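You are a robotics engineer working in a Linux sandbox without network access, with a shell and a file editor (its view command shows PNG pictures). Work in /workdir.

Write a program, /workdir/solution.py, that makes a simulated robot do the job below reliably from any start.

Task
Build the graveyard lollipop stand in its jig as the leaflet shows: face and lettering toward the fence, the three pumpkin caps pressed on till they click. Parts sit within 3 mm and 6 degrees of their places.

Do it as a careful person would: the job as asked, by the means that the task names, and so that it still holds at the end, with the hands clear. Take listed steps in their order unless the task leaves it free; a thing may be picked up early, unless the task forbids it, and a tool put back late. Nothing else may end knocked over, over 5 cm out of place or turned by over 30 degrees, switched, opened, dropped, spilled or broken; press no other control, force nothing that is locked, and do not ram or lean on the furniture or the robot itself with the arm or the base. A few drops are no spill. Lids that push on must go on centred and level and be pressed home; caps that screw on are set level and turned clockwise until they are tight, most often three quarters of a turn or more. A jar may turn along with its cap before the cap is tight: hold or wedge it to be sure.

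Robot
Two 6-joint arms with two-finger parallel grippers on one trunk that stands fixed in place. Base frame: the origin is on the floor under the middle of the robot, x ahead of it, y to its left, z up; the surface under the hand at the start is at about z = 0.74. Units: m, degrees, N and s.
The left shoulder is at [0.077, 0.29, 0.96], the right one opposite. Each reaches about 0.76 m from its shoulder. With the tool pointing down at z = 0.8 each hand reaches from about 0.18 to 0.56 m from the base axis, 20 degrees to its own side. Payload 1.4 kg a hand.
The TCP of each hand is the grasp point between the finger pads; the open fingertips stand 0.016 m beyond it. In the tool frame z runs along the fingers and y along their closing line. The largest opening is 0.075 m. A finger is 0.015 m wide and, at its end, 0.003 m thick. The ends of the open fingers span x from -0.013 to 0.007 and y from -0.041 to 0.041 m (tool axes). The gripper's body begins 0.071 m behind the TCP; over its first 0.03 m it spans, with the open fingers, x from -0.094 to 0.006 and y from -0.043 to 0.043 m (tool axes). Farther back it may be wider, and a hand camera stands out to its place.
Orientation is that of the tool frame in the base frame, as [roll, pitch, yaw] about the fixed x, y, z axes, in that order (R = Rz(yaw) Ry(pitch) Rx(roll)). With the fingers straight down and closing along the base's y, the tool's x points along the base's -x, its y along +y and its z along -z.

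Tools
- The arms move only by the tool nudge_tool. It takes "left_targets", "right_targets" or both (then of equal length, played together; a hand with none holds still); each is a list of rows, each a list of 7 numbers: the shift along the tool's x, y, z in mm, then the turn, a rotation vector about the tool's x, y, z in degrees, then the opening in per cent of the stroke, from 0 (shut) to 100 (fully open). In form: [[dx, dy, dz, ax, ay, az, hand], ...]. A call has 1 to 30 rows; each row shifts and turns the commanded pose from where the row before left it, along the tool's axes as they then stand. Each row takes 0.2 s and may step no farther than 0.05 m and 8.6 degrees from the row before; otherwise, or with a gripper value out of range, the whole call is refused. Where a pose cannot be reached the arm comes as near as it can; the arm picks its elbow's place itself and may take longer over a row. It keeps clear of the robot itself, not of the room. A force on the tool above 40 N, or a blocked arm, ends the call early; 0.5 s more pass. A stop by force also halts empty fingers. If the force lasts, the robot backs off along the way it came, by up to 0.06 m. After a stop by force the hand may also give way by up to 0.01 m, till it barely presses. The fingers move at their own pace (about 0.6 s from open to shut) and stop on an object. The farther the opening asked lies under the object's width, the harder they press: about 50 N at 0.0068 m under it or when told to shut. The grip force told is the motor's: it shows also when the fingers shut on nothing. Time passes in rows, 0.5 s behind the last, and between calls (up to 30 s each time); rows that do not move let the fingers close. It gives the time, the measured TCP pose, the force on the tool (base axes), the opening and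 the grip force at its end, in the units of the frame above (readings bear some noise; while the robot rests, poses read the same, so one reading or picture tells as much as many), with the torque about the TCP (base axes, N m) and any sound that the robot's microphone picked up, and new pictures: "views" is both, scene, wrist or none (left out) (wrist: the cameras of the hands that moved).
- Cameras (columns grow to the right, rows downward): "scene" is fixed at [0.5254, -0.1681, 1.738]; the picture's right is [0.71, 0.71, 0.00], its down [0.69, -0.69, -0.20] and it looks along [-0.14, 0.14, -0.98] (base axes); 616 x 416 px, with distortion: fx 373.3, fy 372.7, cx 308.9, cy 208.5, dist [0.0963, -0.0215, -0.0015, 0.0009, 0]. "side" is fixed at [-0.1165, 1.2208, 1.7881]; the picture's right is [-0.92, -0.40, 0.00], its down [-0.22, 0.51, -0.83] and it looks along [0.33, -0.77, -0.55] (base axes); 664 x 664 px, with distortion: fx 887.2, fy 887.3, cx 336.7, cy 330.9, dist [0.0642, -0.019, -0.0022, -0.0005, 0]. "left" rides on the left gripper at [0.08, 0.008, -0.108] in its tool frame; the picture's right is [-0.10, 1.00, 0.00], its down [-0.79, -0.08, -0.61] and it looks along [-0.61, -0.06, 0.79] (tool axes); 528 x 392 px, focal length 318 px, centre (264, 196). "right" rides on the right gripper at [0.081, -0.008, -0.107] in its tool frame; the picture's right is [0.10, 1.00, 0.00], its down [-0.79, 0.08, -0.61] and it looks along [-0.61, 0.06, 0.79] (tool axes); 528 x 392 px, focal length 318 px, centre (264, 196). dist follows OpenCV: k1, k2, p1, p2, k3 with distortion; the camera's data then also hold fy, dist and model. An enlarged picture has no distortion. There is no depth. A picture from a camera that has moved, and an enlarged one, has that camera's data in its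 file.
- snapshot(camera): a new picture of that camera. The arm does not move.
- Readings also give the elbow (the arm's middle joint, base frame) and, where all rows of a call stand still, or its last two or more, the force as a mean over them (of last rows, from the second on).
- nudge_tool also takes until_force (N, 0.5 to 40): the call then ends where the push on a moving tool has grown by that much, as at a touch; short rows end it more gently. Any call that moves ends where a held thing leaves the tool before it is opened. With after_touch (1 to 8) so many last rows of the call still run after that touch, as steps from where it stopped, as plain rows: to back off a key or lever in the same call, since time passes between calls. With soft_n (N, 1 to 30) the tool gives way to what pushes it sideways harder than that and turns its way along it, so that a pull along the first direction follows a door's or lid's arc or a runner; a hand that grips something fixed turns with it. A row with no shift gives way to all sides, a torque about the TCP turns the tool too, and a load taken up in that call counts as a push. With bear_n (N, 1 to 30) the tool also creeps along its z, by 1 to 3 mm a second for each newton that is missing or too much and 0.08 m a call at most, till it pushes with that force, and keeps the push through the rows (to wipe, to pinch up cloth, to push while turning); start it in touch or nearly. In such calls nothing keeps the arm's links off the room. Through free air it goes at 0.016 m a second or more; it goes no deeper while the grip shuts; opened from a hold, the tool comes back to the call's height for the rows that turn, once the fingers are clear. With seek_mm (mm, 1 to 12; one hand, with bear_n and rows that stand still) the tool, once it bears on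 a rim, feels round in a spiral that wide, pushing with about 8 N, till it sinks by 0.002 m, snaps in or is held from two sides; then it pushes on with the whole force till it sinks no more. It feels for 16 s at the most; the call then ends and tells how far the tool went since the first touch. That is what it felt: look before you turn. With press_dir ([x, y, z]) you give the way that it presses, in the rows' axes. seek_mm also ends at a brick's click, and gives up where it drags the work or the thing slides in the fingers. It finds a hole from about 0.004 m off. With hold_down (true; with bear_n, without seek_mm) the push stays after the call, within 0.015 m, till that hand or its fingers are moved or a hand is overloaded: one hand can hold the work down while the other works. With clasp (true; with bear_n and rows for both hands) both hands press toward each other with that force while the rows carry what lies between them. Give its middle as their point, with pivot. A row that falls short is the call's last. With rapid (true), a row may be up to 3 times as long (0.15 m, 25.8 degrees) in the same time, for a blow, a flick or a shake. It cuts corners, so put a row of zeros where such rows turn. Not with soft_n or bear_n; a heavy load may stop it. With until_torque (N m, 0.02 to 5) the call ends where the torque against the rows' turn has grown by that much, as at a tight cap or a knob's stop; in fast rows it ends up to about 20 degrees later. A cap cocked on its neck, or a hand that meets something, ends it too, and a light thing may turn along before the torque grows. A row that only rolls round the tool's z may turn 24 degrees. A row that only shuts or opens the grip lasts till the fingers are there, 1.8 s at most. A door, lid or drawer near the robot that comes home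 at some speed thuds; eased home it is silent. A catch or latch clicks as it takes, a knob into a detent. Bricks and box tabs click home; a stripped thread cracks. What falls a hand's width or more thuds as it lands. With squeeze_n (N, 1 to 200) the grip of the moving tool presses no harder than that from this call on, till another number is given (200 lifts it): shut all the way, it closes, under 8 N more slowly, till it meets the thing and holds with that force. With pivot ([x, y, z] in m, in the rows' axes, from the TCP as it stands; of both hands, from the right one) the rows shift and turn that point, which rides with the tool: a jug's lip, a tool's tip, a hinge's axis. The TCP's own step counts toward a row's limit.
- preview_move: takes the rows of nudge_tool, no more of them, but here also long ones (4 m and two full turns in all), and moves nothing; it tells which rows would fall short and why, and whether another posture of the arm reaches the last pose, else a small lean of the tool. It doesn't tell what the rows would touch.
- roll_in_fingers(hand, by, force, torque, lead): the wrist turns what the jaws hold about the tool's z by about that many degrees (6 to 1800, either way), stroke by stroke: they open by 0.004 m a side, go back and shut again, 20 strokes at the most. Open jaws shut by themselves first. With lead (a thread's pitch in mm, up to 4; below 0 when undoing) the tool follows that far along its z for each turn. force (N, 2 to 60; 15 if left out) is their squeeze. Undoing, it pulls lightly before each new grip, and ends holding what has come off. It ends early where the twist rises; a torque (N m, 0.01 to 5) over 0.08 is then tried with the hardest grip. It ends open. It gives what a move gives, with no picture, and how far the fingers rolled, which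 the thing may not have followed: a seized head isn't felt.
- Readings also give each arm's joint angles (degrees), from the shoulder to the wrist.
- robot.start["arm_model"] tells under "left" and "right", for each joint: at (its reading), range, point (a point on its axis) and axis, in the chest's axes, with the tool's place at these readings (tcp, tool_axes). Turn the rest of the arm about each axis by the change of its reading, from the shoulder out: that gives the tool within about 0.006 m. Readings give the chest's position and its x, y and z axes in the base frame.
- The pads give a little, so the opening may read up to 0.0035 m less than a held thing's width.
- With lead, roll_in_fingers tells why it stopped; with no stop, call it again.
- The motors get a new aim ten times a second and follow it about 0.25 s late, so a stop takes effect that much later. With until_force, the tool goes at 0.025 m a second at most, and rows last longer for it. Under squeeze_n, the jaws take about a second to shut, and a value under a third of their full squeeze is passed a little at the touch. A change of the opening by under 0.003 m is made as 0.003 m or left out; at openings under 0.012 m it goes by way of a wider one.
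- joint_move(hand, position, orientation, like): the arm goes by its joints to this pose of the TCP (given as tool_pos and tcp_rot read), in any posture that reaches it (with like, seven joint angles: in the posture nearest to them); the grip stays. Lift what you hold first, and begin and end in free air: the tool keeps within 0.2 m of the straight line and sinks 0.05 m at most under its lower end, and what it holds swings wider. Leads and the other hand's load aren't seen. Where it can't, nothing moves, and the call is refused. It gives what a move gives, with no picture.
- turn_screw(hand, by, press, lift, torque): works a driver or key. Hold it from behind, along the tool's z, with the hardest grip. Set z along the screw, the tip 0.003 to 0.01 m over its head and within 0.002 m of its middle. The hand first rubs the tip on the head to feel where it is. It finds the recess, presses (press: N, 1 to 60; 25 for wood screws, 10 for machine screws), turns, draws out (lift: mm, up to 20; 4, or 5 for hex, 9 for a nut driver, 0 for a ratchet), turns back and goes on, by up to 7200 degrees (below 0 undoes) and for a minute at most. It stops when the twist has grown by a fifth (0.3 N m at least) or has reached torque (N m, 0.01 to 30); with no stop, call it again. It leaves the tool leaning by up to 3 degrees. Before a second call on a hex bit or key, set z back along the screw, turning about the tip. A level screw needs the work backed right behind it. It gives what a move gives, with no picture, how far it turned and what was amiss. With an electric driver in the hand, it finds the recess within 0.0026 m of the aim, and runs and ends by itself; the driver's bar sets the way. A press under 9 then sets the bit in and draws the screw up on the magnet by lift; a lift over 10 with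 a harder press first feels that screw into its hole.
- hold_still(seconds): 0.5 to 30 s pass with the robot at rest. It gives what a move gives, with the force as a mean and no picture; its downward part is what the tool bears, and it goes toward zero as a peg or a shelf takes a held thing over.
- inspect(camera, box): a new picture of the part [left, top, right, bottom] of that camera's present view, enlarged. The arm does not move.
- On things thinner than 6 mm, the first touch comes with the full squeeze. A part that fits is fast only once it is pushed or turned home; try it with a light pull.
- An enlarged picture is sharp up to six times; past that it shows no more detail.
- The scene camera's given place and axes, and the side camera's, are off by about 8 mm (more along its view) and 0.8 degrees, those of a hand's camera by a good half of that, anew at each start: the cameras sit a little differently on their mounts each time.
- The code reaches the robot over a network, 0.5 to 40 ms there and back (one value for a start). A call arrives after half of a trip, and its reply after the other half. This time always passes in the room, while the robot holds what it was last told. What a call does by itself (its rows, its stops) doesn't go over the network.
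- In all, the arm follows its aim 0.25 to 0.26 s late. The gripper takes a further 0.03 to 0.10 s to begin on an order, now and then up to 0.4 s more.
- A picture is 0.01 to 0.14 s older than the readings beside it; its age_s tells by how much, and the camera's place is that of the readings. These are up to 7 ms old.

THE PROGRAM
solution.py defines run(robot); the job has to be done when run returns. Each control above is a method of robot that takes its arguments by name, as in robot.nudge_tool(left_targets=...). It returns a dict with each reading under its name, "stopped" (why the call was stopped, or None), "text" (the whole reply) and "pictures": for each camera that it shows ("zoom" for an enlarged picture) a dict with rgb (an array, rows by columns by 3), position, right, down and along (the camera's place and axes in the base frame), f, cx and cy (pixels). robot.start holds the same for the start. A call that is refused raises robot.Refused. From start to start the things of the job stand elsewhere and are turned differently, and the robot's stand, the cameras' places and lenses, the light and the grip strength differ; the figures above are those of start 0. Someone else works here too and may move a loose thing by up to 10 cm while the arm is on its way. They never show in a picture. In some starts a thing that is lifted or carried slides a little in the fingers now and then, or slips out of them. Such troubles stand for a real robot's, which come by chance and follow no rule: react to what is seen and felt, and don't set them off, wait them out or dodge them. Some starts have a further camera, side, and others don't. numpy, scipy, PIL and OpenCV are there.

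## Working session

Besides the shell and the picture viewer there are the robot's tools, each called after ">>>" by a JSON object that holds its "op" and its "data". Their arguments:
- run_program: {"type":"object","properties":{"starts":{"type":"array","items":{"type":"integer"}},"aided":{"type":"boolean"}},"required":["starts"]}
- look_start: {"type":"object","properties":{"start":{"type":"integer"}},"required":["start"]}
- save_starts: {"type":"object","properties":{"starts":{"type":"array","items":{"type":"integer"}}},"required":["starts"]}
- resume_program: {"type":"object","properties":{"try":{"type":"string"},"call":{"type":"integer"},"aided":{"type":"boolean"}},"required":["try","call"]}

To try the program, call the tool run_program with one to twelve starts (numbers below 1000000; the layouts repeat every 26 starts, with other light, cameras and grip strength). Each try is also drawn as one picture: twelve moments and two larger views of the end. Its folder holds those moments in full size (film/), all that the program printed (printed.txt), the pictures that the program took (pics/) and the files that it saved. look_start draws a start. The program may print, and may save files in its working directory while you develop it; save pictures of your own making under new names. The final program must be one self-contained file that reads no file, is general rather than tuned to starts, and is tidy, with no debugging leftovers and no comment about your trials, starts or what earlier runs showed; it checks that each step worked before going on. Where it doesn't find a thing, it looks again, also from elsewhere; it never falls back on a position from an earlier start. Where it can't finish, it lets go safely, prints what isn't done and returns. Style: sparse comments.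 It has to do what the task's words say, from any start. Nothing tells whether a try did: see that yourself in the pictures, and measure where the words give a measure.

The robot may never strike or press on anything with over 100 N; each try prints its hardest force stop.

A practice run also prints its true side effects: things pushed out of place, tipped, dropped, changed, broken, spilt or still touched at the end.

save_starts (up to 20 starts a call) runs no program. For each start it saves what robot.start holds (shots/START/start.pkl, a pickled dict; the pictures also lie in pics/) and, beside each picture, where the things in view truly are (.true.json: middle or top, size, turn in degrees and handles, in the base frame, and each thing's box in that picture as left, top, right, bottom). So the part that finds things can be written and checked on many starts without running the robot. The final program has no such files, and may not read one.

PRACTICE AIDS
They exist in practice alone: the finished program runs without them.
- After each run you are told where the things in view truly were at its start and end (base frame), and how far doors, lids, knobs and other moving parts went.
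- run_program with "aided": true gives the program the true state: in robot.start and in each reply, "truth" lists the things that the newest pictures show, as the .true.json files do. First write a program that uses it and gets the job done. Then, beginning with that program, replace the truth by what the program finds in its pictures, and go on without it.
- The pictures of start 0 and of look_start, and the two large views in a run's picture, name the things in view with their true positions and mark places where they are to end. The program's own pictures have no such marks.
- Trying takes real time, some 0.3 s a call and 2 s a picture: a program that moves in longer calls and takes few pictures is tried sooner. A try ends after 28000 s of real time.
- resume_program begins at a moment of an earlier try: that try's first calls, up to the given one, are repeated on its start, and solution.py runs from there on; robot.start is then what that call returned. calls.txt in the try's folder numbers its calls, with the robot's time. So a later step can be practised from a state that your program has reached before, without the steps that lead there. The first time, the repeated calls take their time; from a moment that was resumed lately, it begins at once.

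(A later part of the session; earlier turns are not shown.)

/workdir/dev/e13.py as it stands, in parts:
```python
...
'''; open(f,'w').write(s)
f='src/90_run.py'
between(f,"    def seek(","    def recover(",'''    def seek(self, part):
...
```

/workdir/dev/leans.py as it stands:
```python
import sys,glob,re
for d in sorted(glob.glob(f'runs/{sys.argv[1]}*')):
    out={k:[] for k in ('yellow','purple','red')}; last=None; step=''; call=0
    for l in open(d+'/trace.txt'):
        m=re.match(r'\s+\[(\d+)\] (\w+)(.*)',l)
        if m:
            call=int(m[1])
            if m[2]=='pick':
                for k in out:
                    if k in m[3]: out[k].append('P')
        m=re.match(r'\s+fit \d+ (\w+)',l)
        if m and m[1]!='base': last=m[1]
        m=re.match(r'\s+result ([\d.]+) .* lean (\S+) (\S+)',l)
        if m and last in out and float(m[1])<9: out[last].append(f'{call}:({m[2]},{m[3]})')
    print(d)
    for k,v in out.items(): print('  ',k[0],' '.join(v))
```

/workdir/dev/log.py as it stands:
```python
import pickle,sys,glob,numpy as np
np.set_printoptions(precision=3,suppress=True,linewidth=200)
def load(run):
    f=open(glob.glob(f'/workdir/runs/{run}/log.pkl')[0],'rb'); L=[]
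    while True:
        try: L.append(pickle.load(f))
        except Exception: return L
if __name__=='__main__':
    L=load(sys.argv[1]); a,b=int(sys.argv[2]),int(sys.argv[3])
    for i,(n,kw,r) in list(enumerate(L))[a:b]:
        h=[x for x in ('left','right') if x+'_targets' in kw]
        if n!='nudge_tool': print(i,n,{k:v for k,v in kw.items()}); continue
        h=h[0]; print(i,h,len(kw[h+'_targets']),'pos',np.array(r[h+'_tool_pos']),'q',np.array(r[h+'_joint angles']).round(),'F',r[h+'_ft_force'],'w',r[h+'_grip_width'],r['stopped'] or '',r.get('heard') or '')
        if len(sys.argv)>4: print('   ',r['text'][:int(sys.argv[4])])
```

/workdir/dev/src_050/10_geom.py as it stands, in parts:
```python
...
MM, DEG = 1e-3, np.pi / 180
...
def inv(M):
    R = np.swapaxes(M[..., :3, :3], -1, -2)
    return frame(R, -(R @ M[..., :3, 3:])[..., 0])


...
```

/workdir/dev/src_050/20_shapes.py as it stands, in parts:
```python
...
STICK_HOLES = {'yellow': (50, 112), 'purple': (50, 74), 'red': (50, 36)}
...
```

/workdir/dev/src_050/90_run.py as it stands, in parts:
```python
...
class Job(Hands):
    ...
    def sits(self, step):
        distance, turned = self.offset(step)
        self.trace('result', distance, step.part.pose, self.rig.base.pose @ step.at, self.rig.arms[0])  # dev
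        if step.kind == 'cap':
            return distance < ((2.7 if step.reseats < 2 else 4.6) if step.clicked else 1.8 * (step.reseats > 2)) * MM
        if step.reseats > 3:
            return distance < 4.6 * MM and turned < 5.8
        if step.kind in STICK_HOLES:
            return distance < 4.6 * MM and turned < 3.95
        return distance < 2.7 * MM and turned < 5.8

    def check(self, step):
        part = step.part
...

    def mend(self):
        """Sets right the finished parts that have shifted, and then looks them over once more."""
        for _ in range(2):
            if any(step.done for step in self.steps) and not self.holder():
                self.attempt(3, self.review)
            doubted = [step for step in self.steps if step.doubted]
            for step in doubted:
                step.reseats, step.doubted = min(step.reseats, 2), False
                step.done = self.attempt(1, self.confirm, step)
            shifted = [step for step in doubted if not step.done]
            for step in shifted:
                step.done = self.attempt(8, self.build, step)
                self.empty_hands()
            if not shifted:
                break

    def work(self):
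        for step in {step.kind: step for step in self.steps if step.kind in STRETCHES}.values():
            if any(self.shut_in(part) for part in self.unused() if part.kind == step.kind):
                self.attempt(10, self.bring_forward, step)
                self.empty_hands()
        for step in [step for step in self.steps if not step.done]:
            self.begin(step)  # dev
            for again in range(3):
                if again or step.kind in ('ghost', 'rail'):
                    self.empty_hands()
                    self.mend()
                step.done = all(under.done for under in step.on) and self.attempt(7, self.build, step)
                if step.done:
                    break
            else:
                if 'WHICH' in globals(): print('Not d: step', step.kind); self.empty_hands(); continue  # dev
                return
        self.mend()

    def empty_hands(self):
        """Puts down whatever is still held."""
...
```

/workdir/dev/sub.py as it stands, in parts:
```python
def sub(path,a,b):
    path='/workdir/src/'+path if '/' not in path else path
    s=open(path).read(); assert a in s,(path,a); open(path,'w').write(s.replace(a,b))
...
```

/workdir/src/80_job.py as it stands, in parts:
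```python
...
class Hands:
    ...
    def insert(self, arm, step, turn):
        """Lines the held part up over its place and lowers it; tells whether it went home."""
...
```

```bash
cd /workdir && sed -n 196,240p runs/050_start22/trace.txt | grep -v SHORT | cut -c1-150; echo; sed -n 20,70p runs/050_start225/trace.txt | cut -c1-150;  python3 dev/log.py 050_start225 170 192 | grep -v preview | cut -c1-130
```

```text
      fit 144 purple sup 0.97 n 400 z [-0.   0.5 -0.2 -0.4  0.  -0. ] sd 1.68
      fit 145 purple sup 0.95 n 1106 z [-0.1 -0.2  0.3  0.3 -0.1 -0. ] sd 0.93
    shut [ 0.3 -0.   0.2] [ 1.2 -0.5  0.8 -0.2  0.  -0.1] F [-0.2 -0.3 -0.6] w 25.5 
    lower -5.0 [ 0.7  0.5 -1.1 -0.1 -0.7  0.1] F [-2.1 -0.9  0.1] w 25.5 
    push 4 [ 596.1 -161.6  836.9] F [ 0.8 -0.4  4.7] w 25.5 
      fit 148 purple sup 0.93 n 698 z [-0.1 -0.2 -1.   0.   0.1 -0.1] sd 0.37
    plumb [-2.   1.1 -1. ] [ 0.3 -0.2  0.1 -0.8 -1.5  0.6] F [-0.5 -0.9 -1. ] w 25.5 
      fit 151 purple sup 0.95 n 713 z [ 0.2 -0.   0.   0.  -0.1 -0.1] sd 0.35
    plumb [-0.7  0.3  1. ] [ 0.  -0.2  2.  -0.3 -0.4  1.3] F [ 0.5 -0.2 -0.3] w 25.5 
      fit 154 purple sup 0.93 n 686 z [ 0.2 -0.1  0.1 -0.   0.  -0.1] sd 0.36
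    plumb [-1.1  0.2  0.1] [-0.2 -0.5  1.1 -0.5 -0.6  1.8] F [-0.9  0.  -0.6] w 25.5 
      fit 157 purple sup 0.95 n 687 z [-0.2  0.   0.1  0.  -0.  -0. ] sd 0.37
    plumb [-0.9  0.5 -0.5] [-0.5 -0.2  0.5 -0.4 -0.3  2.1] F [-1.3 -0.6 -0.7] w 25.5 
  [913] let_go right w 29.2 F [-0.1 -0.5  0.9]
      fit 160 purple sup 0.92 n 773 z [ 0.2  0.3  0.1 -0.  -0.2  0.1] sd 0.33
    result 1.4 [-0.3  0.3  0.2] lean -1.0 0.5 yaw 2
 STEP 4 red
  checkpoint 4 call 922
  [937] survey lost: []
  [937] examine red [-322.   12.    3.] tilt 76
the right arm cannot go on
  [950] recover 
  [961] survey lost: []
  [961] examine red [-322.   12.    3.] tilt 76
      fit 163 red sup 0.61 n 753 z [-1.6  0.  -0.9 -0.7 -0.1 -1.1] sd 1.42
      fit 164 red sup 0.97 n 778 z [-0.2 -0.3  0.4 -0.   0.1  0.2] sd 1.39
      fit 165 red sup 0.96 n 780 z [-0.1 -0.2  0.6 -1.8  0.6 -0.2] sd 1.48
      fit 166 red sup 0.95 n 781 z [-0.1 -0.3  0.7 -3.6  1.2 -0.5] sd 1.53
      fit 167 red sup 0.94 n 785 z [-0.2 -0.1  0.4 -6.1  2.  -1.2] sd 1.58
      fit 168 red sup 0.63 n 855 z [ 0.  -0.2 -0.1 -4.2  0.7  1.3] sd 2.70
      fit 169 red sup 0.49 n 862 z [-0.   0.1 -0.2  0.2  0.3 -0.3] sd 1.89
      fit 170 red sup 0.46 n 856 z [ 0.1 -0.1 -0.4 -0.1  0.3 -0.4] sd 1.81
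      fit 171 red sup 0.46 n 818 z [-0.2 -0.1  0.1 -0.9  1.  -0.4] sd 1.71
      fit 172 red sup 0.51 n 865 z [-0.1 -0.1 -0.   0.3  0.5 -0.3] sd 1.88
      fit 173 red sup 0.48 n 843 z [-0.1 -0.1  0.1  0.6  0.1 -0.1] sd 1.73
      fit 174 red sup 0.96 n 782 z [ 0.1  0.3  0.4 -0.  -0.2 -0.2] sd 1.38
      fit 175 red sup 0.96 n 779 z [0.6 0.3 0.5 0.3 0.4 4.7] sd 1.39
      fit 176 red sup 0.95 n 781 z [ 0.1  0.3  0.3  0.1 -0.5 -5.2] sd 1.46
      fit 177 red sup 0.32 n 727 z [ 0.5  0.4 -0.2 -0.   0.   0.1] sd 2.48
    result 360.8 [-338.6   52.5   -4.5] lean -20.8 -53.0 yaw -105

      stretched 4.1
      rough (0.014,) inf
  [159] pick left post w15 play 30 tilt 67 at [-4.  1. 23.]
      fit 33 post sup 0.90 n 522 z [ 0.1  0.4  0.1 -0.1  0.1  0.2] sd 1.42
      fit 34 post sup 0.89 n 1200 z [-0.1 -0.   0.   0.1 -0.1  0.3] sd 0.94
      fit 35 post sup 0.90 n 536 z [ 0.4 -0.  -0.  -0.3  0.4  0. ] sd 1.21
      fit 36 post sup 0.91 n 526 z [-0.   0.2 -0.2 -0.1  0.3 -0. ] sd 1.24
out of reach
  [191] recover 
  [203] survey lost: []
  [203] examine post [191. 237.  -4.] tilt 2
      fit 38 post sup 0.89 n 709 z [-0.3 -0.7 -0.1  0.2 -0.4  0.1] sd 1.58
      fit 39 post sup 0.88 n 707 z [ 0.2  0.2 -0.3  0.   0.  -0. ] sd 1.57
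      fit 40 post sup 0.30 n 663 z [-0.   0.3  0.2 -0.1 -0.1  1.6] sd 1.85
      fit 41 post sup 0.34 n 659 z [ 0.1 -0.2 -0.1 -0.4 -0.3 -0.8] sd 1.81
      fit 42 post sup 0.25 n 670 z [ 0.4  0.5 -0.1  0.7  0.1 -0. ] sd 1.89
      stretched 3.9
      rough (0.014,) inf
  [218] pick left post w15 play 30 tilt 67 at [-3.  0. 22.]
      fit 43 post sup 0.90 n 541 z [ 0.1  0.6  0.5 -0.1  0.  -0.1] sd 1.42
      fit 44 post sup 0.89 n 1243 z [-0.2 -0.1  0.   0.1 -0.1 -0.1] sd 0.92
      fit 45 post sup 0.87 n 524 z [ 0.  -0.2  0.1 -0.   0.   0. ] sd 1.27
      fit 46 post sup 0.93 n 592 z [ 0.4 -0.1 -0.1 -0.3  0.7  0. ] sd 0.90
out of reach
  [250] recover 
  [262] survey lost: []
  [262] examine post [191. 235.  -3.] tilt 2
      fit 48 post sup 0.88 n 708 z [-0.2 -0.2 -0.1  0.2 -0.3  0.1] sd 1.56
      fit 49 post sup 0.88 n 701 z [ 0.3  0.3 -0.2  0.  -0.   0.4] sd 1.56
      fit 50 post sup 0.35 n 671 z [ 0.  -0.1 -0.  -0.3 -0.4 -0.4] sd 1.78
      fit 51 post sup 0.27 n 663 z [-0.  -0.1  0.4  0.1  0.2 -1.4] sd 1.82
      fit 52 post sup 0.36 n 675 z [ 1.  -1.   0.8 -0.4 -0.4  2.6] sd 1.78
      stretched 3.8
      rough (0.014,) inf
  [277] pick left post w15 play 30 tilt 67 at [-4.  0. 22.]
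      fit 53 post sup 0.90 n 546 z [ 0.2  0.5  0.2 -0.1  0.1 -0.1] sd 1.43
      fit 54 post sup 0.89 n 1235 z [-0.1 -0.   0.   0.1 -0.1 -0. ] sd 0.95
      fit 55 post sup 0.88 n 532 z [ 0.  -0.1 -0.  -0.   0.1  0. ] sd 1.23
    shut [-0.2  0.  -0.4] [-0.7 -0.4 -0.6 -0.  -0.5  0.1] F [ 0.2 -0.1 -0.3] w 13.6 
  [304] present left
      fit 56 post sup 0.82 n 733 z [ 1.1  0.2 -0.4  0.   0.7  0.1] sd 1.23
  [317] set_down left
    down 0 [ 4.7  1.1  4.2  0.2 -1.3  0.5] F [-0.3  1.   1.7] w 13.3 
  [328] let_go left w 13.3 F [-0.3  1.   1.7]
  [348] survey lost: []
 STEP 0 pegged
  checkpoint 0 call 348
  [355] survey lost: []
  [355] examine pegged [ -68. -259.   26.] tilt 0
      fit 59 pegged sup 0.91 n 1089 z [ 0.   0.   0.4 -0.  -0.  -0. ] sd 1.73
    result 190.5 [ -87.8 -169.1   -7.8] lean 0.1 0.2 yaw 13
170 hold_still {'seconds': 0.5}
172 left 12 pos [0.766 0.144 0.791] q [ 15.  80.   0.  45. -10. 113.  49.] F [0.7, -0.2, -0.8] w 0.0449  
173 hold_still {'seconds': 0.5}
175 left 11 pos [0.781 0.147 0.781] q [ 14.  89.   0.  28.  -2. 112.  49.] F [0.7, -0.3, -0.3] w 0.0449  
176 hold_still {'seconds': 0.5}
178 left 9 pos [0.783 0.148 0.783] q [ 14.  90.   0.  26.  -2. 112.  49.] F [0.6, -0.8, -1.2] w 0.0449  
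179 hold_still {'seconds': 0.5}
180 hold_still {'seconds': 0.5}
181 snapshot {'camera': 'left'}
182 inspect {'camera': 'left', 'box': [144, 65, 400, 255]}
184 left 9 pos [0.783 0.147 0.786] q [ 14.  90.   0.  24.   2. 112.  50.] F [4.7, -1.2, -2.7] w 0.0449  
185 hold_still {'seconds': 0.5}
187 left 9 pos [0.78  0.148 0.783] q [ 14.  88.   0.  28.  -1. 111.  50.] F [0.9, 0.3, -0.1] w 0.0449  
188 hold_still {'seconds': 0.5}
189 hold_still {'seconds': 0.5}
190 snapshot {'camera': 'left'}
191 inspect {'camera': 'left', 'box': [143, 66, 393, 252]}
```

```bash
cd /workdir && python3 - <<'EOF'
import sys; sys.path.insert(0,'dev')
from sub import sub
sub('src/90_run.py', """        if step.kind in STICK_HOLES:
            return distance < 4.6 * MM and turned < 3.95
""", """        if step.kind in STICK_HOLES:
            # A lollipop may rest against a face of its square hole; toward a corner it leans too far.
            lean = np.abs((inv(self.rig.base.pose) @ step.part.pose)[:2, 2]) / DEG
            return distance < 4.6 * MM and turned < 5.8 and lean.min() < 0.95
""")
sub('src/90_run.py', '''    def mend(self):
        """Sets right the finished parts that have shifted, and then looks them over once more."""
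        for _ in range(2):
            if any''', '''    def mend(self, rounds):
        """Sets right the finished parts that have shifted, and then looks them over once more."""
        for _ in range(rounds):
            for step in self.steps:
                if step.kind in STICK_HOLES:
                    step.reseats = 0
            if any''')
sub('src/90_run.py', """                    self.empty_hands()
                    self.mend()
""", """                    self.empty_hands()
                    self.mend(1 if step.kind == 'rail' else 2)
""")
sub('src/90_run.py', """                return
        self.mend()
""", """                return
        self.mend(4)
""")
EOF
grep -n "mend" src/*.py dev/trace.py dev/harness.py dev/resume.py; cat src/60_bench.py src/40_room.py | head -170
```

```text
src/90_run.py:274:    def mend(self, rounds):
src/90_run.py:303:                    self.mend(1 if step.kind == 'rail' else 2)
src/90_run.py:310:        self.mend(4)
# ------------------------------------------------------------------- bench

STICK_DEPTH = 20
BENCH = (-0.37, 0.24), (-0.42, 0.54)
OTHER_KIT = [((-160, 110), (372, 490), (-30, 30)), ((-160, 400), (490, 800), (-30, 50)),
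             ((150, 500), (395, 800), (-30, 320))]
RACK_PLACES = {kind: shift(*np.array(place) * MM) for kind, place in {
    'round': (-103.5, -40, 0), 'pointed': (-103.5, 40, 0), 'cross': (-34.5, -40, 0), 'ghost': (-34.5, 40, 0),
    'pegged': (34.5, 0, 0), 'forked': (102.5, 0, -13.5)}.items()}


class Step:
    """A part's place on the base, how far above it the way in begins, and the steps whose parts it goes onto."""

    def __init__(self, kind, place, z, rise, on=(), turn=0):
        self.kind, self.rise, self.on = kind, rise * MM, on
        self.at = shift(place[0] * MM, place[1] * MM, z * MM) @ rz(turn)
        self.part = None
        self.done = self.clicked = self.doubted = False
        self.relays = self.reseats = 0

    def goal(self, base):
        if len(self.on) == 1:
            return self.on[0].part.pose @ inv(self.on[0].at) @ self.at
        if self.on:
            tops = apply(inv(base), [apply(step.part.pose, (0, 0, step.part.shape.high[2])) for step in self.on])
            along = tops[-1] - tops[0]
            return base @ shift(*tops.mean(0)[:2], self.at[2, 3]) @ rz(-np.arctan2(along[0], along[1]) / DEG)
        return base @ self.at


def leaflet_steps():
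    pegged = Step('pegged', SLOTS['pegged'], 0, 15)
    posts = [Step('post', place, 0, 14) for place in POST_HOLES]
    return ([pegged, Step('forked', SLOTS['pegged'], 0, 128, [pegged], 90)]
            + [Step(kind, place, -STICK_DEPTH, STICK_DEPTH) for kind, place in STICK_HOLES.items()]
            + [Step(kind, SLOTS[kind], 0, 15) for kind in ('ghost', 'round', 'pointed', 'cross')]
            + posts + [Step('rail', POST_HOLES[1], 22, 20, posts)]
            + [Step('cap', place, 31, 11, [post]) for place, post in zip(POST_HOLES, posts)])


def surroundings(base):
    """The jig, the wall and the other kit."""
    return [zone(base, (-84, 84), (-104, 104), (-30, -10)), zone(base, (-50, 50), (-144, 144), (-30, -10)),
            zone(base, (-500, 500), (-520, -420), (-30, 900)), *(zone(base, *box) for box in OTHER_KIT)]


# --------------------------------------------------------------- clearance

FAR = 0.025
WIDE = 0.075


class Thing:
    """Something in the room; it counts as lost while its place is not known."""

    def __init__(self, kind, pose=None, shape=None):
        self.kind, self.pose, self.shape = kind, pose, shape or SHAPES[kind]
        self.lost = pose is None
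        self.racked = self.handled = self.slipped = False
        self.past = self.evidence = None

    def put(self, pose):
        self.pose, self.lost = pose, False


def fixture(pose, x, y, z, kind='fixture'):
    return Thing(kind, pose, Shape([('wood', block(x, y, z))]))


def zone(pose, x, y, z):
    """Space to keep out of; unlike a fixture it hides nothing."""
    return fixture(pose, x, y, z, 'zone')


def hand_spheres():
    """Rows of x, y, z, radius, and the side to which the sphere moves as the hand opens."""
    rows = []
    for z in (14.5, 11.5, 7.5, 2.5, -4, -11, -19, -29, -41, -56):
        r = np.interp(-z, (-16, 0, 13, 40, 56), (1.5, 3.25, 4.75, 9.5, 13.5))
        back = np.interp(-z, (-16, 32, 53), (-6, -50, -94))
        rows += [(x, side * r, z, r, side * 500) for x in np.linspace(back + r, 6 - r, 5) for side in (-1, 1)]
    rows += [(x, y, -78, 14, 0) for x in np.linspace(-85, -3, 5) for y in np.linspace(-34, 34, 4)]
    rows += [(-44, 0, z, 33, 0) for z in (-112, -140, -168, -196)]
    rows += [(x, 0, -122, 12, 0) for x in (-5, 10, 25, 40, 55, 70)]
    rows += [(87, y, -119, 17, 0) for y in (-9, 9)]
    return np.array(rows) * MM


HAND = hand_spheres()
LIMBS = [np.array(rows) * MM for rows in (
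    [(0, 0, 100, 45), (0, 0, 180, 45), (0, 0, 264, 65)],
    [(-60, 0, z, 40) for z in (20, 75, 130, 185)],
    [(0, 0, 0, 45), (0, 0, 74, 38), (-40, 0, 74, 38), (-68, 0, 74, 38)])]
OUTERMOST = np.union1d(ConvexHull(HAND[:, :3] + WIDE * HAND[:, 4:] * (0, 1, 0)).vertices, np.arange(20, len(HAND), 7))
RADII = np.concatenate([HAND[:, 3]] + [limb[:, 3] for limb in LIMBS])


def hand_at(tool, opening):
    return apply(tool, HAND[:, :3] + np.asarray(opening)[..., None, None] * HAND[:, 4:] * (0, 1, 0))


def arm_at(arm, q, opening):
    *frames, tool = links(arm.hand, q, arm.stand)
    hand = hand_at(tool, opening)
    hand[..., -2:, :] = hand[..., [-1 if arm.hand == 'left' else -2], :]
    return np.concatenate([hand] + [apply(M, limb[:, :3]) for M, limb in zip(frames, LIMBS)], -2)


def gap_to_own_arm(hand, q):
    """Gap that is left before the robot would hold the hand off its own upper arm and mount."""
    upper, _, _, tool = links(hand, q)
    X = hand_at(np.eye(4), WIDE)[OUTERMOST]
    on_arm, on_mount = apply(inv(upper) @ tool, X), apply(tool, X) - mount(hand)
    gaps = np.minimum(norm(on_arm - np.clip(on_arm, 0, (0, 0, UPPER)), axis=-1) - 0.048,
                      norm(on_mount - np.clip(on_mount, (0, 0, -0.11), 0), axis=-1) - 0.065)
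    return (gaps - HAND[OUTERMOST, 3]).min(-1)


def gap_to_things(X, radii, things):
    """Least gap between each set of spheres and the things, up to FAR."""
    if len(X) > 600:
        return np.concatenate([gap_to_things(batch, radii, things) for batch in np.array_split(X, len(X) // 600 + 1)])
    gap = np.full(len(X), FAR)
    if not len(X):
        return gap
    flat = X.reshape(-1, 3).astype(np.float32)
    tree = cKDTree(flat, balanced_tree=False, compact_nodes=False, leafsize=64)
    for thing in things:
        shape = thing.shape
        near = np.array(tree.query_ball_point(apply(thing.pose, shape.middle), shape.radius + radii.max() + FAR), int)
        local = apply(inv(thing.pose), flat[near].reshape(-1, 3))
        row, r = near // X.shape[1], radii[near % X.shape[1]]
        close = outside(local, shape.low, shape.high) - r < np.maximum(gap[row], 0)
        np.minimum.at(gap, row[close], shape.distance(local[close]) - r[close])
    return gap


def gap_to_spheres(X, radii, Y, other_radii):
    """Least gap between each set of spheres and the spheres Y."""
    gap = np.empty(len(X))
    for i in range(0, len(X), 40):
        A = X[i:i + 40]
        squares = (A * A).sum(-1)[..., None] + (Y * Y).sum(-1) - 2 * A @ Y.T
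        gap[i:i + 40] = ((np.sqrt(np.maximum(squares, 0)) - other_radii).min(-1) - radii).min(-1)
    return gap


def gap_to_room(X, radii, things):
    return np.minimum(gap_to_things(X, radii, things), (X[..., 2] - radii).min(-1) - TABLE_Z + 2 * MM)


def shaded(origin, X, Y, radii):
    """Which of the points X lie behind one of the spheres Y, seen from origin."""
    rays, to = unit(X - origin), Y - origin
    along = rays @ to.T
    return (((to * to).sum(1) - along ** 2 < radii ** 2) & (along > 0)
            & (along < norm(X - origin, axis=1)[:, None])).any(1)
```

```bash
cd /workdir && python3 - <<'EOF'
import sys; sys.path.insert(0,'dev')
from sub import sub
sub('src/90_run.py', "self.mend(1 if step.kind == 'rail' else 2)", "self.mend(1)")
sub('src/90_run.py', '"""Sets right the finished parts that have shifted, and then looks them over once more."""', '"""Looks the finished parts over and sets right those that have shifted, for so many rounds at most."""')
EOF
cp -r src dev/src_051; ./build.sh dev/trace.py dev/harness.py
```

```text
3041 solution.py
```

>>> {"op": "run_program", "data": {"starts": [264,278,279,275,274,267]}}

```text
start 264: the program ran to its end; ended at 4435 s after 3248 calls; force stops 0; side effects: none; picture: runs/051_start264/film.png
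truly, at the start (base frame, m): pegged tree half middle [0.616, -0.364, 0.816], turned -93.0 degrees; forked tree half middle [0.684, -0.367, 0.817], turned -93.0 degrees; round gravestone middle [0.475, -0.397, 0.782], turned -93.0 degrees; cross gravestone middle [0.545, -0.4, 0.788], turned -93.0 degrees; pointed gravestone middle [0.478, -0.317, 0.786], turned -93.0 degrees; plywood ghost middle [0.548, -0.321, 0.796], turned -93.0 degrees; fence post middle [0.42, -0.113, 0.768], turned 100.0 degrees; fence post middle [0.369, -0.055, 0.768], turned -16.0 degrees; fence post middle [0.736, 0.014, 0.768], turned -140.0 degrees; fence rail middle [0.48, -0.094, 0.756], turned -88.0 degrees; yellow ball lollipop middle [0.332, 0.049, 0.748], turned 67.0 degrees; purple ball lollipop middle [0.761, 0.187, 0.748], turned 40.0 degrees; red ball lollipop middle [0.429, 0.037, 0.748], turned -146.0 degrees; pumpkin cap middle [0.479, 0.224, 0.771], turned -90.0 degrees; pumpkin cap middle [0.544, 0.224, 0.771], turned -90.0 degrees; pumpkin cap middle [0.609, 0.224, 0.771], turned -90.0 degrees
truly, at the end (base frame, m): pegged tree half middle [0.621, -0.175, 0.824], turned -89.0 degrees; forked tree half middle [0.621, -0.175, 0.839], turned -179.0 degrees; round gravestone middle [0.6, 0.013, 0.79], turned -90.0 degrees; cross gravestone middle [0.6, -0.045, 0.796], turned -90.0 degrees; pointed gravestone middle [0.6, -0.103, 0.794], turned -91.0 degrees; plywood ghost middle [0.651, -0.103, 0.804], turned -90.0 degrees; fence post middle [0.549, -0.19, 0.781], turned 17.0 degrees; fence post middle [0.549, -0.085, 0.781], turned -81.0 degrees; fence post middle [0.55, 0.02, 0.781], turned 12.0 degrees; fence rail middle [0.55, -0.085, 0.794], turned -90.0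 degrees; yellow ball lollipop middle [0.651, 0.024, 0.799], turned 59.0 degrees; purple ball lollipop middle [0.652, -0.011, 0.799], turned 58.0 degrees; red ball lollipop middle [0.65, -0.05, 0.8], turned 42.0 degrees; pumpkin cap middle [0.549, -0.19, 0.811], turned -161.0 degrees; pumpkin cap middle [0.55, 0.02, 0.811], turned 113.0 degrees; pumpkin cap middle [0.549, -0.085, 0.811], turned -171.0 degrees
no way to get at the red
no way to get at the red
no way to get at the red
no way to get at the red
no way to get at the red
The stand is built.
calls 3248 real 4661 in calls 3777

start 278: the program ran to its end; ended at 3501 s after 2536 calls; force stops 0; side effects: none; picture: runs/051_start278/film.png
truly, at the start (base frame, m): pegged tree half middle [0.507, -0.403, 0.816], turned -103.0 degrees; forked tree half middle [0.573, -0.418, 0.817], turned -103.0 degrees; round gravestone middle [0.362, -0.411, 0.782], turned -103.0 degrees; cross gravestone middle [0.43, -0.426, 0.788], turned -103.0 degrees; pointed gravestone middle [0.38, -0.333, 0.786], turned -103.0 degrees; plywood ghost middle [0.448, -0.348, 0.796], turned -103.0 degrees; fence post middle [0.641, 0.091, 0.768], turned 108.0 degrees; fence post middle [0.332, -0.027, 0.768], turned -175.0 degrees; fence post middle [0.645, 0.154, 0.768], turned 48.0 degrees; fence rail middle [0.398, -0.131, 0.756], turned -90.0 degrees; yellow ball lollipop middle [0.339, 0.163, 0.748], turned 144.0 degrees; purple ball lollipop middle [0.665, -0.086, 0.748], turned 157.0 degrees; red ball lollipop middle [0.26, -0.053, 0.748], turned 147.0 degrees; pumpkin cap middle [0.429, 0.174, 0.771], turned -90.0 degrees; pumpkin cap middle [0.494, 0.174, 0.771], turned -90.0 degrees; pumpkin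 cap middle [0.559, 0.174, 0.771], turned -90.0 degrees
truly, at the end (base frame, m): pegged tree half middle [0.572, -0.225, 0.824], turned -90.0 degrees; forked tree half middle [0.571, -0.225, 0.839], turned 0.0 degrees; round gravestone middle [0.549, -0.037, 0.79], turned -90.0 degrees; cross gravestone middle [0.549, -0.096, 0.796], turned -90.0 degrees; pointed gravestone middle [0.549, -0.153, 0.794], turned -90.0 degrees; plywood ghost middle [0.601, -0.153, 0.804], turned -89.0 degrees; fence post middle [0.499, -0.031, 0.781], turned 98.0 degrees; fence post middle [0.5, -0.24, 0.781], turned 123.0 degrees; fence post middle [0.499, -0.135, 0.781], turned 19.0 degrees; fence rail middle [0.5, -0.136, 0.794], turned -90.0 degrees; yellow ball lollipop middle [0.601, -0.023, 0.799], turned -135.0 degrees; purple ball lollipop middle [0.602, -0.061, 0.799], turned 102.0 degrees; red ball lollipop middle [0.601, -0.099, 0.8], turned 75.0 degrees; pumpkin cap middle [0.5, -0.24, 0.811], turned -135.0 degrees; pumpkin cap middle [0.499, -0.135, 0.811], turned -50.0 degrees; pumpkin cap middle [0.499, -0.031, 0.811], turned -172.0 degrees
The stand is built.
calls 2536 real 3571 in calls 2842

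start 279: the program ran to its end; ended at 4826 s after 3599 calls; force stops 0; side effects: none; picture: runs/051_start279/film.png
truly, at the start (base frame, m): pegged tree half middle [0.543, -0.321, 0.816], turned -104.0 degrees; forked tree half middle [0.609, -0.337, 0.817], turned -104.0 degrees; round gravestone middle [0.397, -0.326, 0.782], turned -104.0 degrees; cross gravestone middle [0.465, -0.343, 0.788], turned -104.0 degrees; pointed gravestone middle [0.417, -0.248, 0.786], turned -104.0 degrees; plywood ghost middle [0.485, -0.265, 0.796], turned -104.0 degrees; fence post middle [0.349, -0.003, 0.768], turned 9.0 degrees; fence post middle [0.454, 0.084, 0.768], turned -81.0 degrees; fence post middle [0.389, 0.058, 0.768], turned 13.0 degrees; fence rail middle [0.473, -0.065, 0.756], turned -84.0 degrees; yellow ball lollipop middle [0.76, 0.237, 0.748], turned -133.0 degrees; purple ball lollipop middle [0.699, 0.139, 0.748], turned 133.0 degrees; red ball lollipop middle [0.304, 0.096, 0.748], turned -172.0 degrees; pumpkin cap middle [0.479, 0.274, 0.771], turned -90.0 degrees; pumpkin cap middle [0.544, 0.274, 0.771], turned -90.0 degrees; pumpkin cap middle [0.609, 0.274, 0.771], turned -90.0 degrees
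truly, at the end (base frame, m): pegged tree half middle [0.621, -0.125, 0.824], turned -90.0 degrees; forked tree half middle [0.621, -0.125, 0.839], turned 0.0 degrees; round gravestone middle [0.599, 0.063, 0.79], turned -90.0 degrees; cross gravestone middle [0.599, 0.006, 0.796], turned -90.0 degrees; pointed gravestone middle [0.599, -0.052, 0.794], turned -90.0 degrees; plywood ghost middle [0.651, -0.052, 0.804], turned -90.0 degrees; fence post middle [0.549, -0.14, 0.781], turned -65.0 degrees; fence post middle [0.549, 0.07, 0.781], turned -37.0 degrees; fence post middle [0.549, -0.035, 0.781], turned 11.0 degrees; fence rail middle [0.549, -0.035, 0.794], turned -90.0 degrees; yellow ball lollipop middle [0.651, 0.078, 0.799], turned 74.0 degrees; purple ball lollipop middle [0.648, 0.04, 0.799], turned 77.0 degrees; red ball lollipop middle [0.654, 0.004, 0.799], turned 75.0 degrees; pumpkin cap middle [0.549, -0.14, 0.811], turned 67.0 degrees; pumpkin cap middle [0.549, -0.035, 0.811], turned -67.0 degrees; pumpkin cap middle [0.549, 0.07, 0.811], turned 110.0 degrees
no way to get at the red
no way to get at the red
no way to get at the red
no way to get at the red
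no way to get at the red
no way to get at the red
no way to get at the red
no way to get at the red
The stand is built.
calls 3599 real 4733 in calls 3822

start 275: the program ran to its end; ended at 3393 s after 2365 calls; force stops 0; side effects: none; picture: runs/051_start275/film.png
truly, at the start (base frame, m): pegged tree half middle [0.548, -0.383, 0.816], turned -102.0 degrees; forked tree half middle [0.615, -0.397, 0.817], turned -102.0 degrees; round gravestone middle [0.403, -0.393, 0.782], turned -102.0 degrees; cross gravestone middle [0.472, -0.408, 0.788], turned -102.0 degrees; pointed gravestone middle [0.42, -0.315, 0.786], turned -102.0 degrees; plywood ghost middle [0.488, -0.329, 0.796], turned -102.0 degrees; fence post middle [0.357, 0.297, 0.768], turned -43.0 degrees; fence post middle [0.361, 0.259, 0.768], turned -97.0 degrees; fence post middle [0.695, -0.104, 0.768], turned -119.0 degrees; fence rail middle [0.433, -0.108, 0.756], turned -90.0 degrees; yellow ball lollipop middle [0.331, 0.017, 0.748], turned 31.0 degrees; purple ball lollipop middle [0.718, 0.142, 0.748], turned 172.0 degrees; red ball lollipop middle [0.39, 0.076, 0.748], turned -179.0 degrees; pumpkin cap middle [0.445, 0.203, 0.771], turned -85.0 degrees; pumpkin cap middle [0.51, 0.208, 0.771], turned -85.0 degrees; pumpkin cap middle [0.575, 0.213, 0.771], turned -85.0 degrees
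truly, at the end (base frame, m): pegged tree half middle [0.571, -0.175, 0.824], turned -90.0 degrees; forked tree half middle [0.572, -0.175, 0.839], turned 0.0 degrees; round gravestone middle [0.549, 0.013, 0.79], turned -91.0 degrees; cross gravestone middle [0.549, -0.045, 0.796], turned -90.0 degrees; pointed gravestone middle [0.549, -0.103, 0.794], turned -90.0 degrees; plywood ghost middle [0.601, -0.103, 0.804], turned -90.0 degrees; fence post middle [0.499, 0.021, 0.781], turned -45.0 degrees; fence post middle [0.499, -0.084, 0.781], turned -146.0 degrees; fence post middle [0.499, -0.19, 0.781], turned -85.0 degrees; fence rail middle [0.499, -0.085, 0.794], turned -90.0 degrees; yellow ball lollipop middle [0.603, 0.028, 0.799], turned 77.0 degrees; purple ball lollipop middle [0.601, -0.011, 0.799], turned 76.0 degrees; red ball lollipop middle [0.601, -0.048, 0.799], turned 76.0 degrees; pumpkin cap middle [0.499, -0.19, 0.811], turned -51.0 degrees; pumpkin cap middle [0.499, -0.084, 0.811], turned -82.0 degrees; pumpkin cap middle [0.499, 0.021, 0.811], turned 98.0 degrees
the cap is not where it seemed to be
The stand is built.
calls 2365 real 3424 in calls 2699

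start 274: the program ran to its end; ended at 5457 s after 4016 calls; force stops 0; side effects: none; picture: runs/051_start274/film.png
truly, at the start (base frame, m): pegged tree half middle [0.587, -0.34, 0.816], turned -74.0 degrees; forked tree half middle [0.652, -0.32, 0.817], turned -74.0 degrees; round gravestone middle [0.464, -0.418, 0.782], turned -74.0 degrees; cross gravestone middle [0.531, -0.398, 0.788], turned -74.0 degrees; pointed gravestone middle [0.441, -0.341, 0.786], turned -74.0 degrees; plywood ghost middle [0.508, -0.321, 0.796], turned -74.0 degrees; fence post middle [0.467, 0.177, 0.748], turned -113.0 degrees; fence post middle [0.418, -0.015, 0.768], turned 166.0 degrees; fence post middle [0.462, 0.063, 0.768], turned -90.0 degrees; fence rail middle [0.479, -0.099, 0.756], turned -95.0 degrees; yellow ball lollipop middle [0.361, 0.195, 0.748], turned 68.0 degrees; purple ball lollipop middle [0.366, 0.073, 0.748], turned 67.0 degrees; red ball lollipop middle [0.346, -0.062, 0.748], turned 87.0 degrees; pumpkin cap middle [0.563, 0.236, 0.771], turned -109.0 degrees; pumpkin cap middle [0.624, 0.214, 0.771], turned -109.0 degrees; pumpkin cap middle [0.685, 0.193, 0.771], turned -109.0 degrees
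truly, at the end (base frame, m): pegged tree half middle [0.622, -0.176, 0.824], turned -90.0 degrees; forked tree half middle [0.622, -0.176, 0.839], turned 0.0 degrees; round gravestone middle [0.6, 0.013, 0.79], turned -91.0 degrees; cross gravestone middle [0.6, -0.045, 0.796], turned -91.0 degrees; pointed gravestone middle [0.6, -0.104, 0.794], turned -90.0 degrees; plywood ghost middle [0.651, -0.103, 0.804], turned -91.0 degrees; fence post middle [0.55, 0.019, 0.781], turned -56.0 degrees; fence post middle [0.549, -0.19, 0.781], turned 167.0 degrees; fence post middle [0.549, -0.085, 0.781], turned -106.0 degrees; fence rail middle [0.549, -0.086, 0.794], turned -90.0 degrees; yellow ball lollipop middle [0.652, 0.024, 0.799], turned 77.0 degrees; purple ball lollipop middle [0.653, -0.009, 0.799], turned 73.0 degrees; red ball lollipop middle [0.654, -0.049, 0.799], turned 76.0 degrees; pumpkin cap middle [0.55, 0.019, 0.811], turned 70.0 degrees; pumpkin cap middle [0.549, -0.085, 0.811], turned -155.0 degrees; pumpkin cap middle [0.549, -0.19, 0.811], turned -158.0 degrees
no way to get at the red
no way to get at the red
no way to get at the red
no way to get at the red
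no way to get at the purple
no way to get at the purple
no way to get at the purple
no way to get at the purple
The stand is built.
calls 4016 real 5427 in calls 4483

start 267: the program ran to its end; ended at 4173 s after 2959 calls; force stops 0; side effects: none; picture: runs/051_start267/film.png
truly, at the start (base frame, m): pegged tree half middle [0.53, -0.331, 0.816], turned -97.0 degrees; forked tree half middle [0.598, -0.339, 0.817], turned -97.0 degrees; round gravestone middle [0.386, -0.353, 0.782], turned -97.0 degrees; cross gravestone middle [0.456, -0.362, 0.788], turned -97.0 degrees; pointed gravestone middle [0.396, -0.274, 0.786], turned -97.0 degrees; plywood ghost middle [0.465, -0.282, 0.796], turned -97.0 degrees; fence post middle [0.6, 0.181, 0.768], turned 179.0 degrees; fence post middle [0.359, 0.124, 0.768], turned 20.0 degrees; fence post middle [0.689, 0.038, 0.768], turned 138.0 degrees; fence rail middle [0.424, -0.083, 0.756], turned -89.0 degrees; yellow ball lollipop middle [0.621, 0.096, 0.748], turned 116.0 degrees; purple ball lollipop middle [0.66, 0.187, 0.748], turned -64.0 degrees; red ball lollipop middle [0.329, 0.037, 0.748], turned 45.0 degrees; pumpkin cap middle [0.429, 0.224, 0.771], turned -90.0 degrees; pumpkin cap middle [0.494, 0.224, 0.771], turned -90.0 degrees; pumpkin cap middle [0.559, 0.224, 0.771], turned -90.0 degrees
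truly, at the end (base frame, m): pegged tree half middle [0.572, -0.175, 0.824], turned -89.0 degrees; forked tree half middle [0.572, -0.176, 0.839], turned 1.0 degrees; round gravestone middle [0.55, 0.013, 0.79], turned -90.0 degrees; cross gravestone middle [0.55, -0.045, 0.796], turned -90.0 degrees; pointed gravestone middle [0.55, -0.103, 0.794], turned -90.0 degrees; plywood ghost middle [0.602, -0.103, 0.804], turned -91.0 degrees; fence post middle [0.499, 0.02, 0.781], turned 79.0 degrees; fence post middle [0.5, -0.19, 0.781], turned -56.0 degrees; fence post middle [0.5, -0.085, 0.781], turned 145.0 degrees; fence rail middle [0.5, -0.085, 0.794], turned -90.0 degrees; yellow ball lollipop middle [0.602, 0.027, 0.799], turned 164.0 degrees; purple ball lollipop middle [0.601, -0.01, 0.799], turned 74.0 degrees; red ball lollipop middle [0.602, -0.052, 0.799], turned 75.0 degrees; pumpkin cap middle [0.5, -0.19, 0.811], turned -82.0 degrees; pumpkin cap middle [0.499, 0.02, 0.811], turned 98.0 degrees; pumpkin cap middle [0.5, -0.085, 0.811], turned -172.0 degrees
out of reach
no proper hold of the post
The stand is built.
calls 2959 real 4224 in calls 3339
```

```bash
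cd /workdir; python3 dev/leans.py 051; for s in 264 279 274; do echo == $s; grep -E "STEP|^no way|review" runs/051_start$s/trace.txt | tr '\n' ' ' | sed 's/  */ /g; s/no way to get at the/NW/g' | cut -c1-700; echo; done; for s in 275 267; do echo == $s; grep -n -B7 -A5 -E "^(the |out of|no )" runs/051_start$s/trace.txt | grep -v " fit " | cut -c1-150; done
```

```text
runs/051_start264
   y P 744:(-3.8,0.1) 1019:(-3.7,0.1) 1720:(-3.7,0.5) 2489:(-4.0,0.9) 2751:(-3.8,1.2) 2786:(-3.8,1.0) 2824:(-3.9,1.0) P 2886:(-0.7,-3.8) 3138:(-1.8,-4.0) 3185:(-0.9,-3.7)
   p P P 858:(0.1,0.2) 1019:(-0.1,-0.1) 1720:(-0.1,-0.1) 2489:(0.0,0.1) 2751:(-0.1,0.1) 3138:(-0.9,-0.3)
   r P 1010:(-2.0,0.0) 1019:(-2.0,-0.1) 1720:(-3.7,-3.1) 1755:(-3.3,-3.7) 1784:(-3.4,-3.6) P 1842:(3.4,3.4) 1866:(3.6,3.6) 1893:(3.7,3.8) 1919:(3.5,3.8) P 2002:(-2.1,-1.3) 2489:(-2.7,-1.6) 2526:(-2.8,-1.8) 2555:(-2.9,-1.6) P 2635:(3.2,3.4) 2658:(3.6,3.7) 2685:(3.7,3.7) 2711:(3.8,3.6) 2737:(3.7,3.7) 2751:(3.5,3.5) 2798:(3.9,4.1) 2910:(3.7,3.7) P 3028:(3.4,1.9) 3052:(3.6,1.9) P 3129:(-1.1,-0.9) 3138:(-3.0,-0.7)
runs/051_start267
   y P 613:(0.4,-0.3) 960:(-0.1,-0.1) 2313:(-0.2,-0.1) 2764:(-0.0,-0.0) 2920:(-0.0,-0.0)
   p P P 724:(-0.7,-0.2) 960:(-0.1,-0.2) 2313:(-0.1,0.0) 2764:(0.0,-0.1) 2920:(-0.1,0.1)
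   r P 844:(-3.7,-3.6) 868:(-4.1,-3.9) P 918:(1.0,3.8) 945:(0.9,3.8) 960:(1.2,3.6) 979:(1.2,3.7) 1008:(1.1,3.7) P 1068:(3.4,3.7) P 1171:(-3.7,-3.5) 1196:(-3.9,-3.7) P 1247:(-0.4,-3.5) 2313:(-0.4,-3.5) 2764:(1.8,-3.8) 2803:(2.6,-3.3) 2828:(1.8,-3.9) P 2911:(-0.4,-3.4) 2920:(-0.4,-3.5)
runs/051_start274
   y P 484:(-3.9,-0.6) 1142:(-3.9,-1.0) 1158:(-3.7,-1.2) 1195:(-3.7,-1.2) P 1279:(-0.1,-3.6) 1786:(0.5,-3.7) 2758:(3.6,-3.8) 2793:(3.6,-4.0) 2844:(3.8,-3.8) P 2933:(0.4,-3.5) 3846:(0.5,-3.8) 3974:(0.2,-3.7)
   p P P 668:(3.6,1.3) 690:(3.8,1.2) P 747:(0.3,-2.1) 1142:(3.5,-1.6) 1170:(3.9,-1.5) 1301:(3.6,-1.9) P 1401:(3.5,3.7) 1426:(3.6,3.7) 1451:(3.8,3.6) 1477:(3.6,3.8) 1503:(3.5,3.8) 1786:(3.8,3.7) 1805:(4.1,3.8) 1834:(3.8,3.8) 1860:(3.8,3.8) 1886:(3.7,3.8) 1912:(3.8,4.0) 1938:(3.8,3.8) 2758:(3.8,3.5) 2805:(3.7,3.8) 2957:(3.7,3.8) P 3018:(2.5,3.9) 3040:(2.8,3.8) P 3098:(2.9,3.8) 3121:(3.2,3.8) P 3179:(3.4,3.6) 3204:(3.8,3.5) P 3262:(0.8,3.5) 3846:(1.3,3.6) 3883:(1.1,3.5) 3909:(1.0,3.7) P 3965:(0.4,3.8) 3974:(0.5,3.7)
   r P P 933:(3.5,1.2) 955:(3.6,1.1) 982:(3.5,1.1) 1008:(3.6,1.1) P 1076:(3.4,3.6) 1100:(3.6,3.7) 1127:(3.5,3.7) 1528:(3.5,3.6) P 1603:(3.5,3.8) 1629:(3.5,3.7) P 1694:(3.6,1.6) 1717:(3.6,1.7) P 1777:(-3.7,-0.8) 1786:(-3.8,-0.8) 2758:(-3.7,-1.4) 2815:(-3.5,-1.3) 3285:(-3.9,-3.9) P 3349:(3.9,-0.1) 3846:(3.8,0.2) 3974:(3.7,0.1)
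runs/051_start275
   y P 626:(3.3,0.0) 841:(4.0,-1.1) 862:(3.6,0.0) 1564:(3.7,-0.8) 2320:(3.0,0.3)
   p P P 723:(-0.4,-0.0) 841:(-0.2,-0.3) 1564:(-0.1,-0.4) 2320:(-0.0,-0.1)
   r P 830:(2.8,0.7) 841:(3.5,0.7) 1564:(3.6,1.2) 1599:(3.5,1.5) 1627:(3.4,1.5) P 1713:(1.1,3.9) 1734:(1.1,3.8) P 1809:(-3.3,3.3) 1830:(-3.8,4.0) P 1897:(0.0,0.8) 2320:(-0.1,0.1)
runs/051_start278
   y P 599:(-1.4,-0.7) 808:(-1.3,-0.9) 1591:(-1.6,-1.2) 1626:(-1.6,-1.2) 1653:(-1.3,-1.1) P 1757:(2.8,3.0) 1782:(3.8,3.5) P 1881:(0.2,-0.3) 2338:(0.1,-0.0) 2496:(0.2,-0.1)
   p P P 694:(-4.1,-0.0) 808:(-4.0,1.1) 828:(-4.0,1.5) 856:(-4.0,1.6) P 919:(-0.4,0.9) 1591:(-0.2,0.0) 2338:(-0.0,-0.1) 2496:(0.3,-0.1)
   r P 796:(3.3,-0.2) 808:(3.5,-0.1) 1591:(3.7,0.9) 2338:(3.7,1.3) 2375:(3.5,1.3) 2401:(3.6,1.3) P 2487:(-0.5,-0.1) 2496:(-0.4,-0.0)
runs/051_start279
   y P P 644:(0.1,-0.0) 1108:(0.1,-0.2) 2022:(-0.1,0.1) 2834:(0.0,0.1) 3064:(0.2,0.2) 3246:(-0.3,0.6) 3427:(-0.4,0.0)
   p P P 761:(1.8,1.5) 783:(2.0,1.5) P 877:(-3.9,-1.3) 899:(-3.7,-1.7) P 980:(-0.8,-0.4) 1108:(3.9,2.1) 1129:(3.9,2.1) 1156:(4.1,1.8) P 1258:(-3.9,-1.7) 1280:(-3.9,-1.9) P 1359:(-3.8,0.1) 2022:(-3.7,0.1) 2834:(-3.6,-0.0) 3064:(-3.6,-0.1) 3246:(-3.7,0.0) 3427:(-3.6,-0.1)
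   r P 1099:(-0.2,0.0) 1108:(0.4,0.1) 2022:(-3.7,-3.5) 2056:(-3.7,-3.6) 2081:(-3.6,-3.6) P 2141:(3.4,3.7) 2163:(3.4,3.6) 2189:(3.2,3.6) 2213:(3.5,3.8) 2239:(3.8,3.6) 2834:(3.8,3.6) 2871:(4.2,3.4) 2897:(3.8,3.8) 2923:(3.6,3.7) 2949:(4.1,3.5) 2973:(3.9,3.7) 2998:(3.8,3.6) 3024:(3.6,3.7) 3050:(3.6,3.7) 3064:(3.9,3.3) 3101:(4.2,3.5) 3129:(3.7,3.7) 3155:(3.8,3.7) 3180:(3.6,3.8) 3206:(3.8,3.8) 3232:(3.8,3.6) 3246:(3.6,3.7) 3282:(3.9,3.7) 3311:(3.8,3.5) 3337:(3.8,3.6) 3363:(3.5,3.7) 3387:(3.6,3.7) 3413:(3.9,3.6) 3427:(3.9,3.5) 3460:(3.8,3.6) 3485:(3.9,3.6) 3511:(3.5,3.7) 3535:(3.9,3.6) 3559:(3.7,3.8) 3583:(4.0,3.5)
== 264
 STEP 0 pegged STEP 1 forked STEP 2 yellow STEP 3 purple STEP 4 red STEP 5 ghost [1019] review STEP 6 round STEP 7 pointed STEP 8 cross STEP 9 post STEP 10 post STEP 11 post STEP 12 rail [1720] review NW red NW red STEP 13 cap STEP 14 cap STEP 15 cap [2489] review NW red NW red NW red [2751] review [3138] review 

== 279
 STEP 0 pegged STEP 1 forked STEP 2 yellow STEP 3 purple STEP 4 red STEP 5 ghost [1108] review STEP 6 round STEP 7 pointed STEP 8 cross STEP 9 post STEP 10 post STEP 11 post STEP 12 rail [2022] review NW red NW red NW red STEP 13 cap STEP 14 cap STEP 15 cap [2834] review NW red NW red NW red NW red NW red NW red [3064] review NW red NW red NW red NW red [3246] review NW red NW red NW red NW red [3427] review NW red NW red NW red NW red 

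== 274
 STEP 0 pegged STEP 1 forked STEP 2 yellow STEP 3 purple STEP 4 red NW red NW red NW red NW red [1142] review NW purple NW purple NW purple STEP 5 ghost [1786] review NW purple NW purple NW purple NW purple STEP 6 round STEP 7 pointed STEP 8 cross STEP 9 post STEP 10 post STEP 11 post STEP 12 rail [2758] review STEP 13 cap STEP 14 cap STEP 15 cap [3846] review [3974] review 

== 275
582-    result 1.2 [-0.2  0.1  1.1] lean 0.1 0.8 yaw 31
583- STEP 14 cap
584-  checkpoint 14 call 2111
585-  [2123] survey lost: []
586-  [2123] examine cap [-41. 293.   1.] tilt 0
588:the cap is not where it seemed to be
589-  [2135] recover 
590-    find cap (np.float64(0.72), array([-70., 242.,   1.]), 0)
591-  [2144] survey lost: []
592-  [2144] examine cap [-70. 242.   1.] tilt 0
== 267
254-    result 2.8 [ 0.1 -0.7  0.1] lean 1.1 3.7 yaw -1
255-  [1022] reseat 
256-  [1022] pick right red w26 play 14 tilt 25 at [ 2.  1. 86.]
261:out of reach
262-  [1054] recover 
263-    find post (np.float64(0.39), array([ 53., 224., -20.]), 90)
264-  [1068] survey lost: ['post']
265-  [1068] examine red [54. 42. 70.] tilt 5
--
452-    shut [ 7.9 -0.   0.5] [ 7.9 -3.   0.5  0.3  0.2  0.1] F [ 0.5 -0.2 -0.7] w 28.9 
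453-  [1816] let_go left w 28.9 F [ 0.5 -0.2 -0.7]
454:no proper hold of the post
455-  [1824] recover 
456-    find post (np.float64(0.35), array([ 52., 224., -21.]), 90)
457-  [1838] survey lost: ['post']
458-  [1838] examine post [139. 123.  -1.] tilt 1
```

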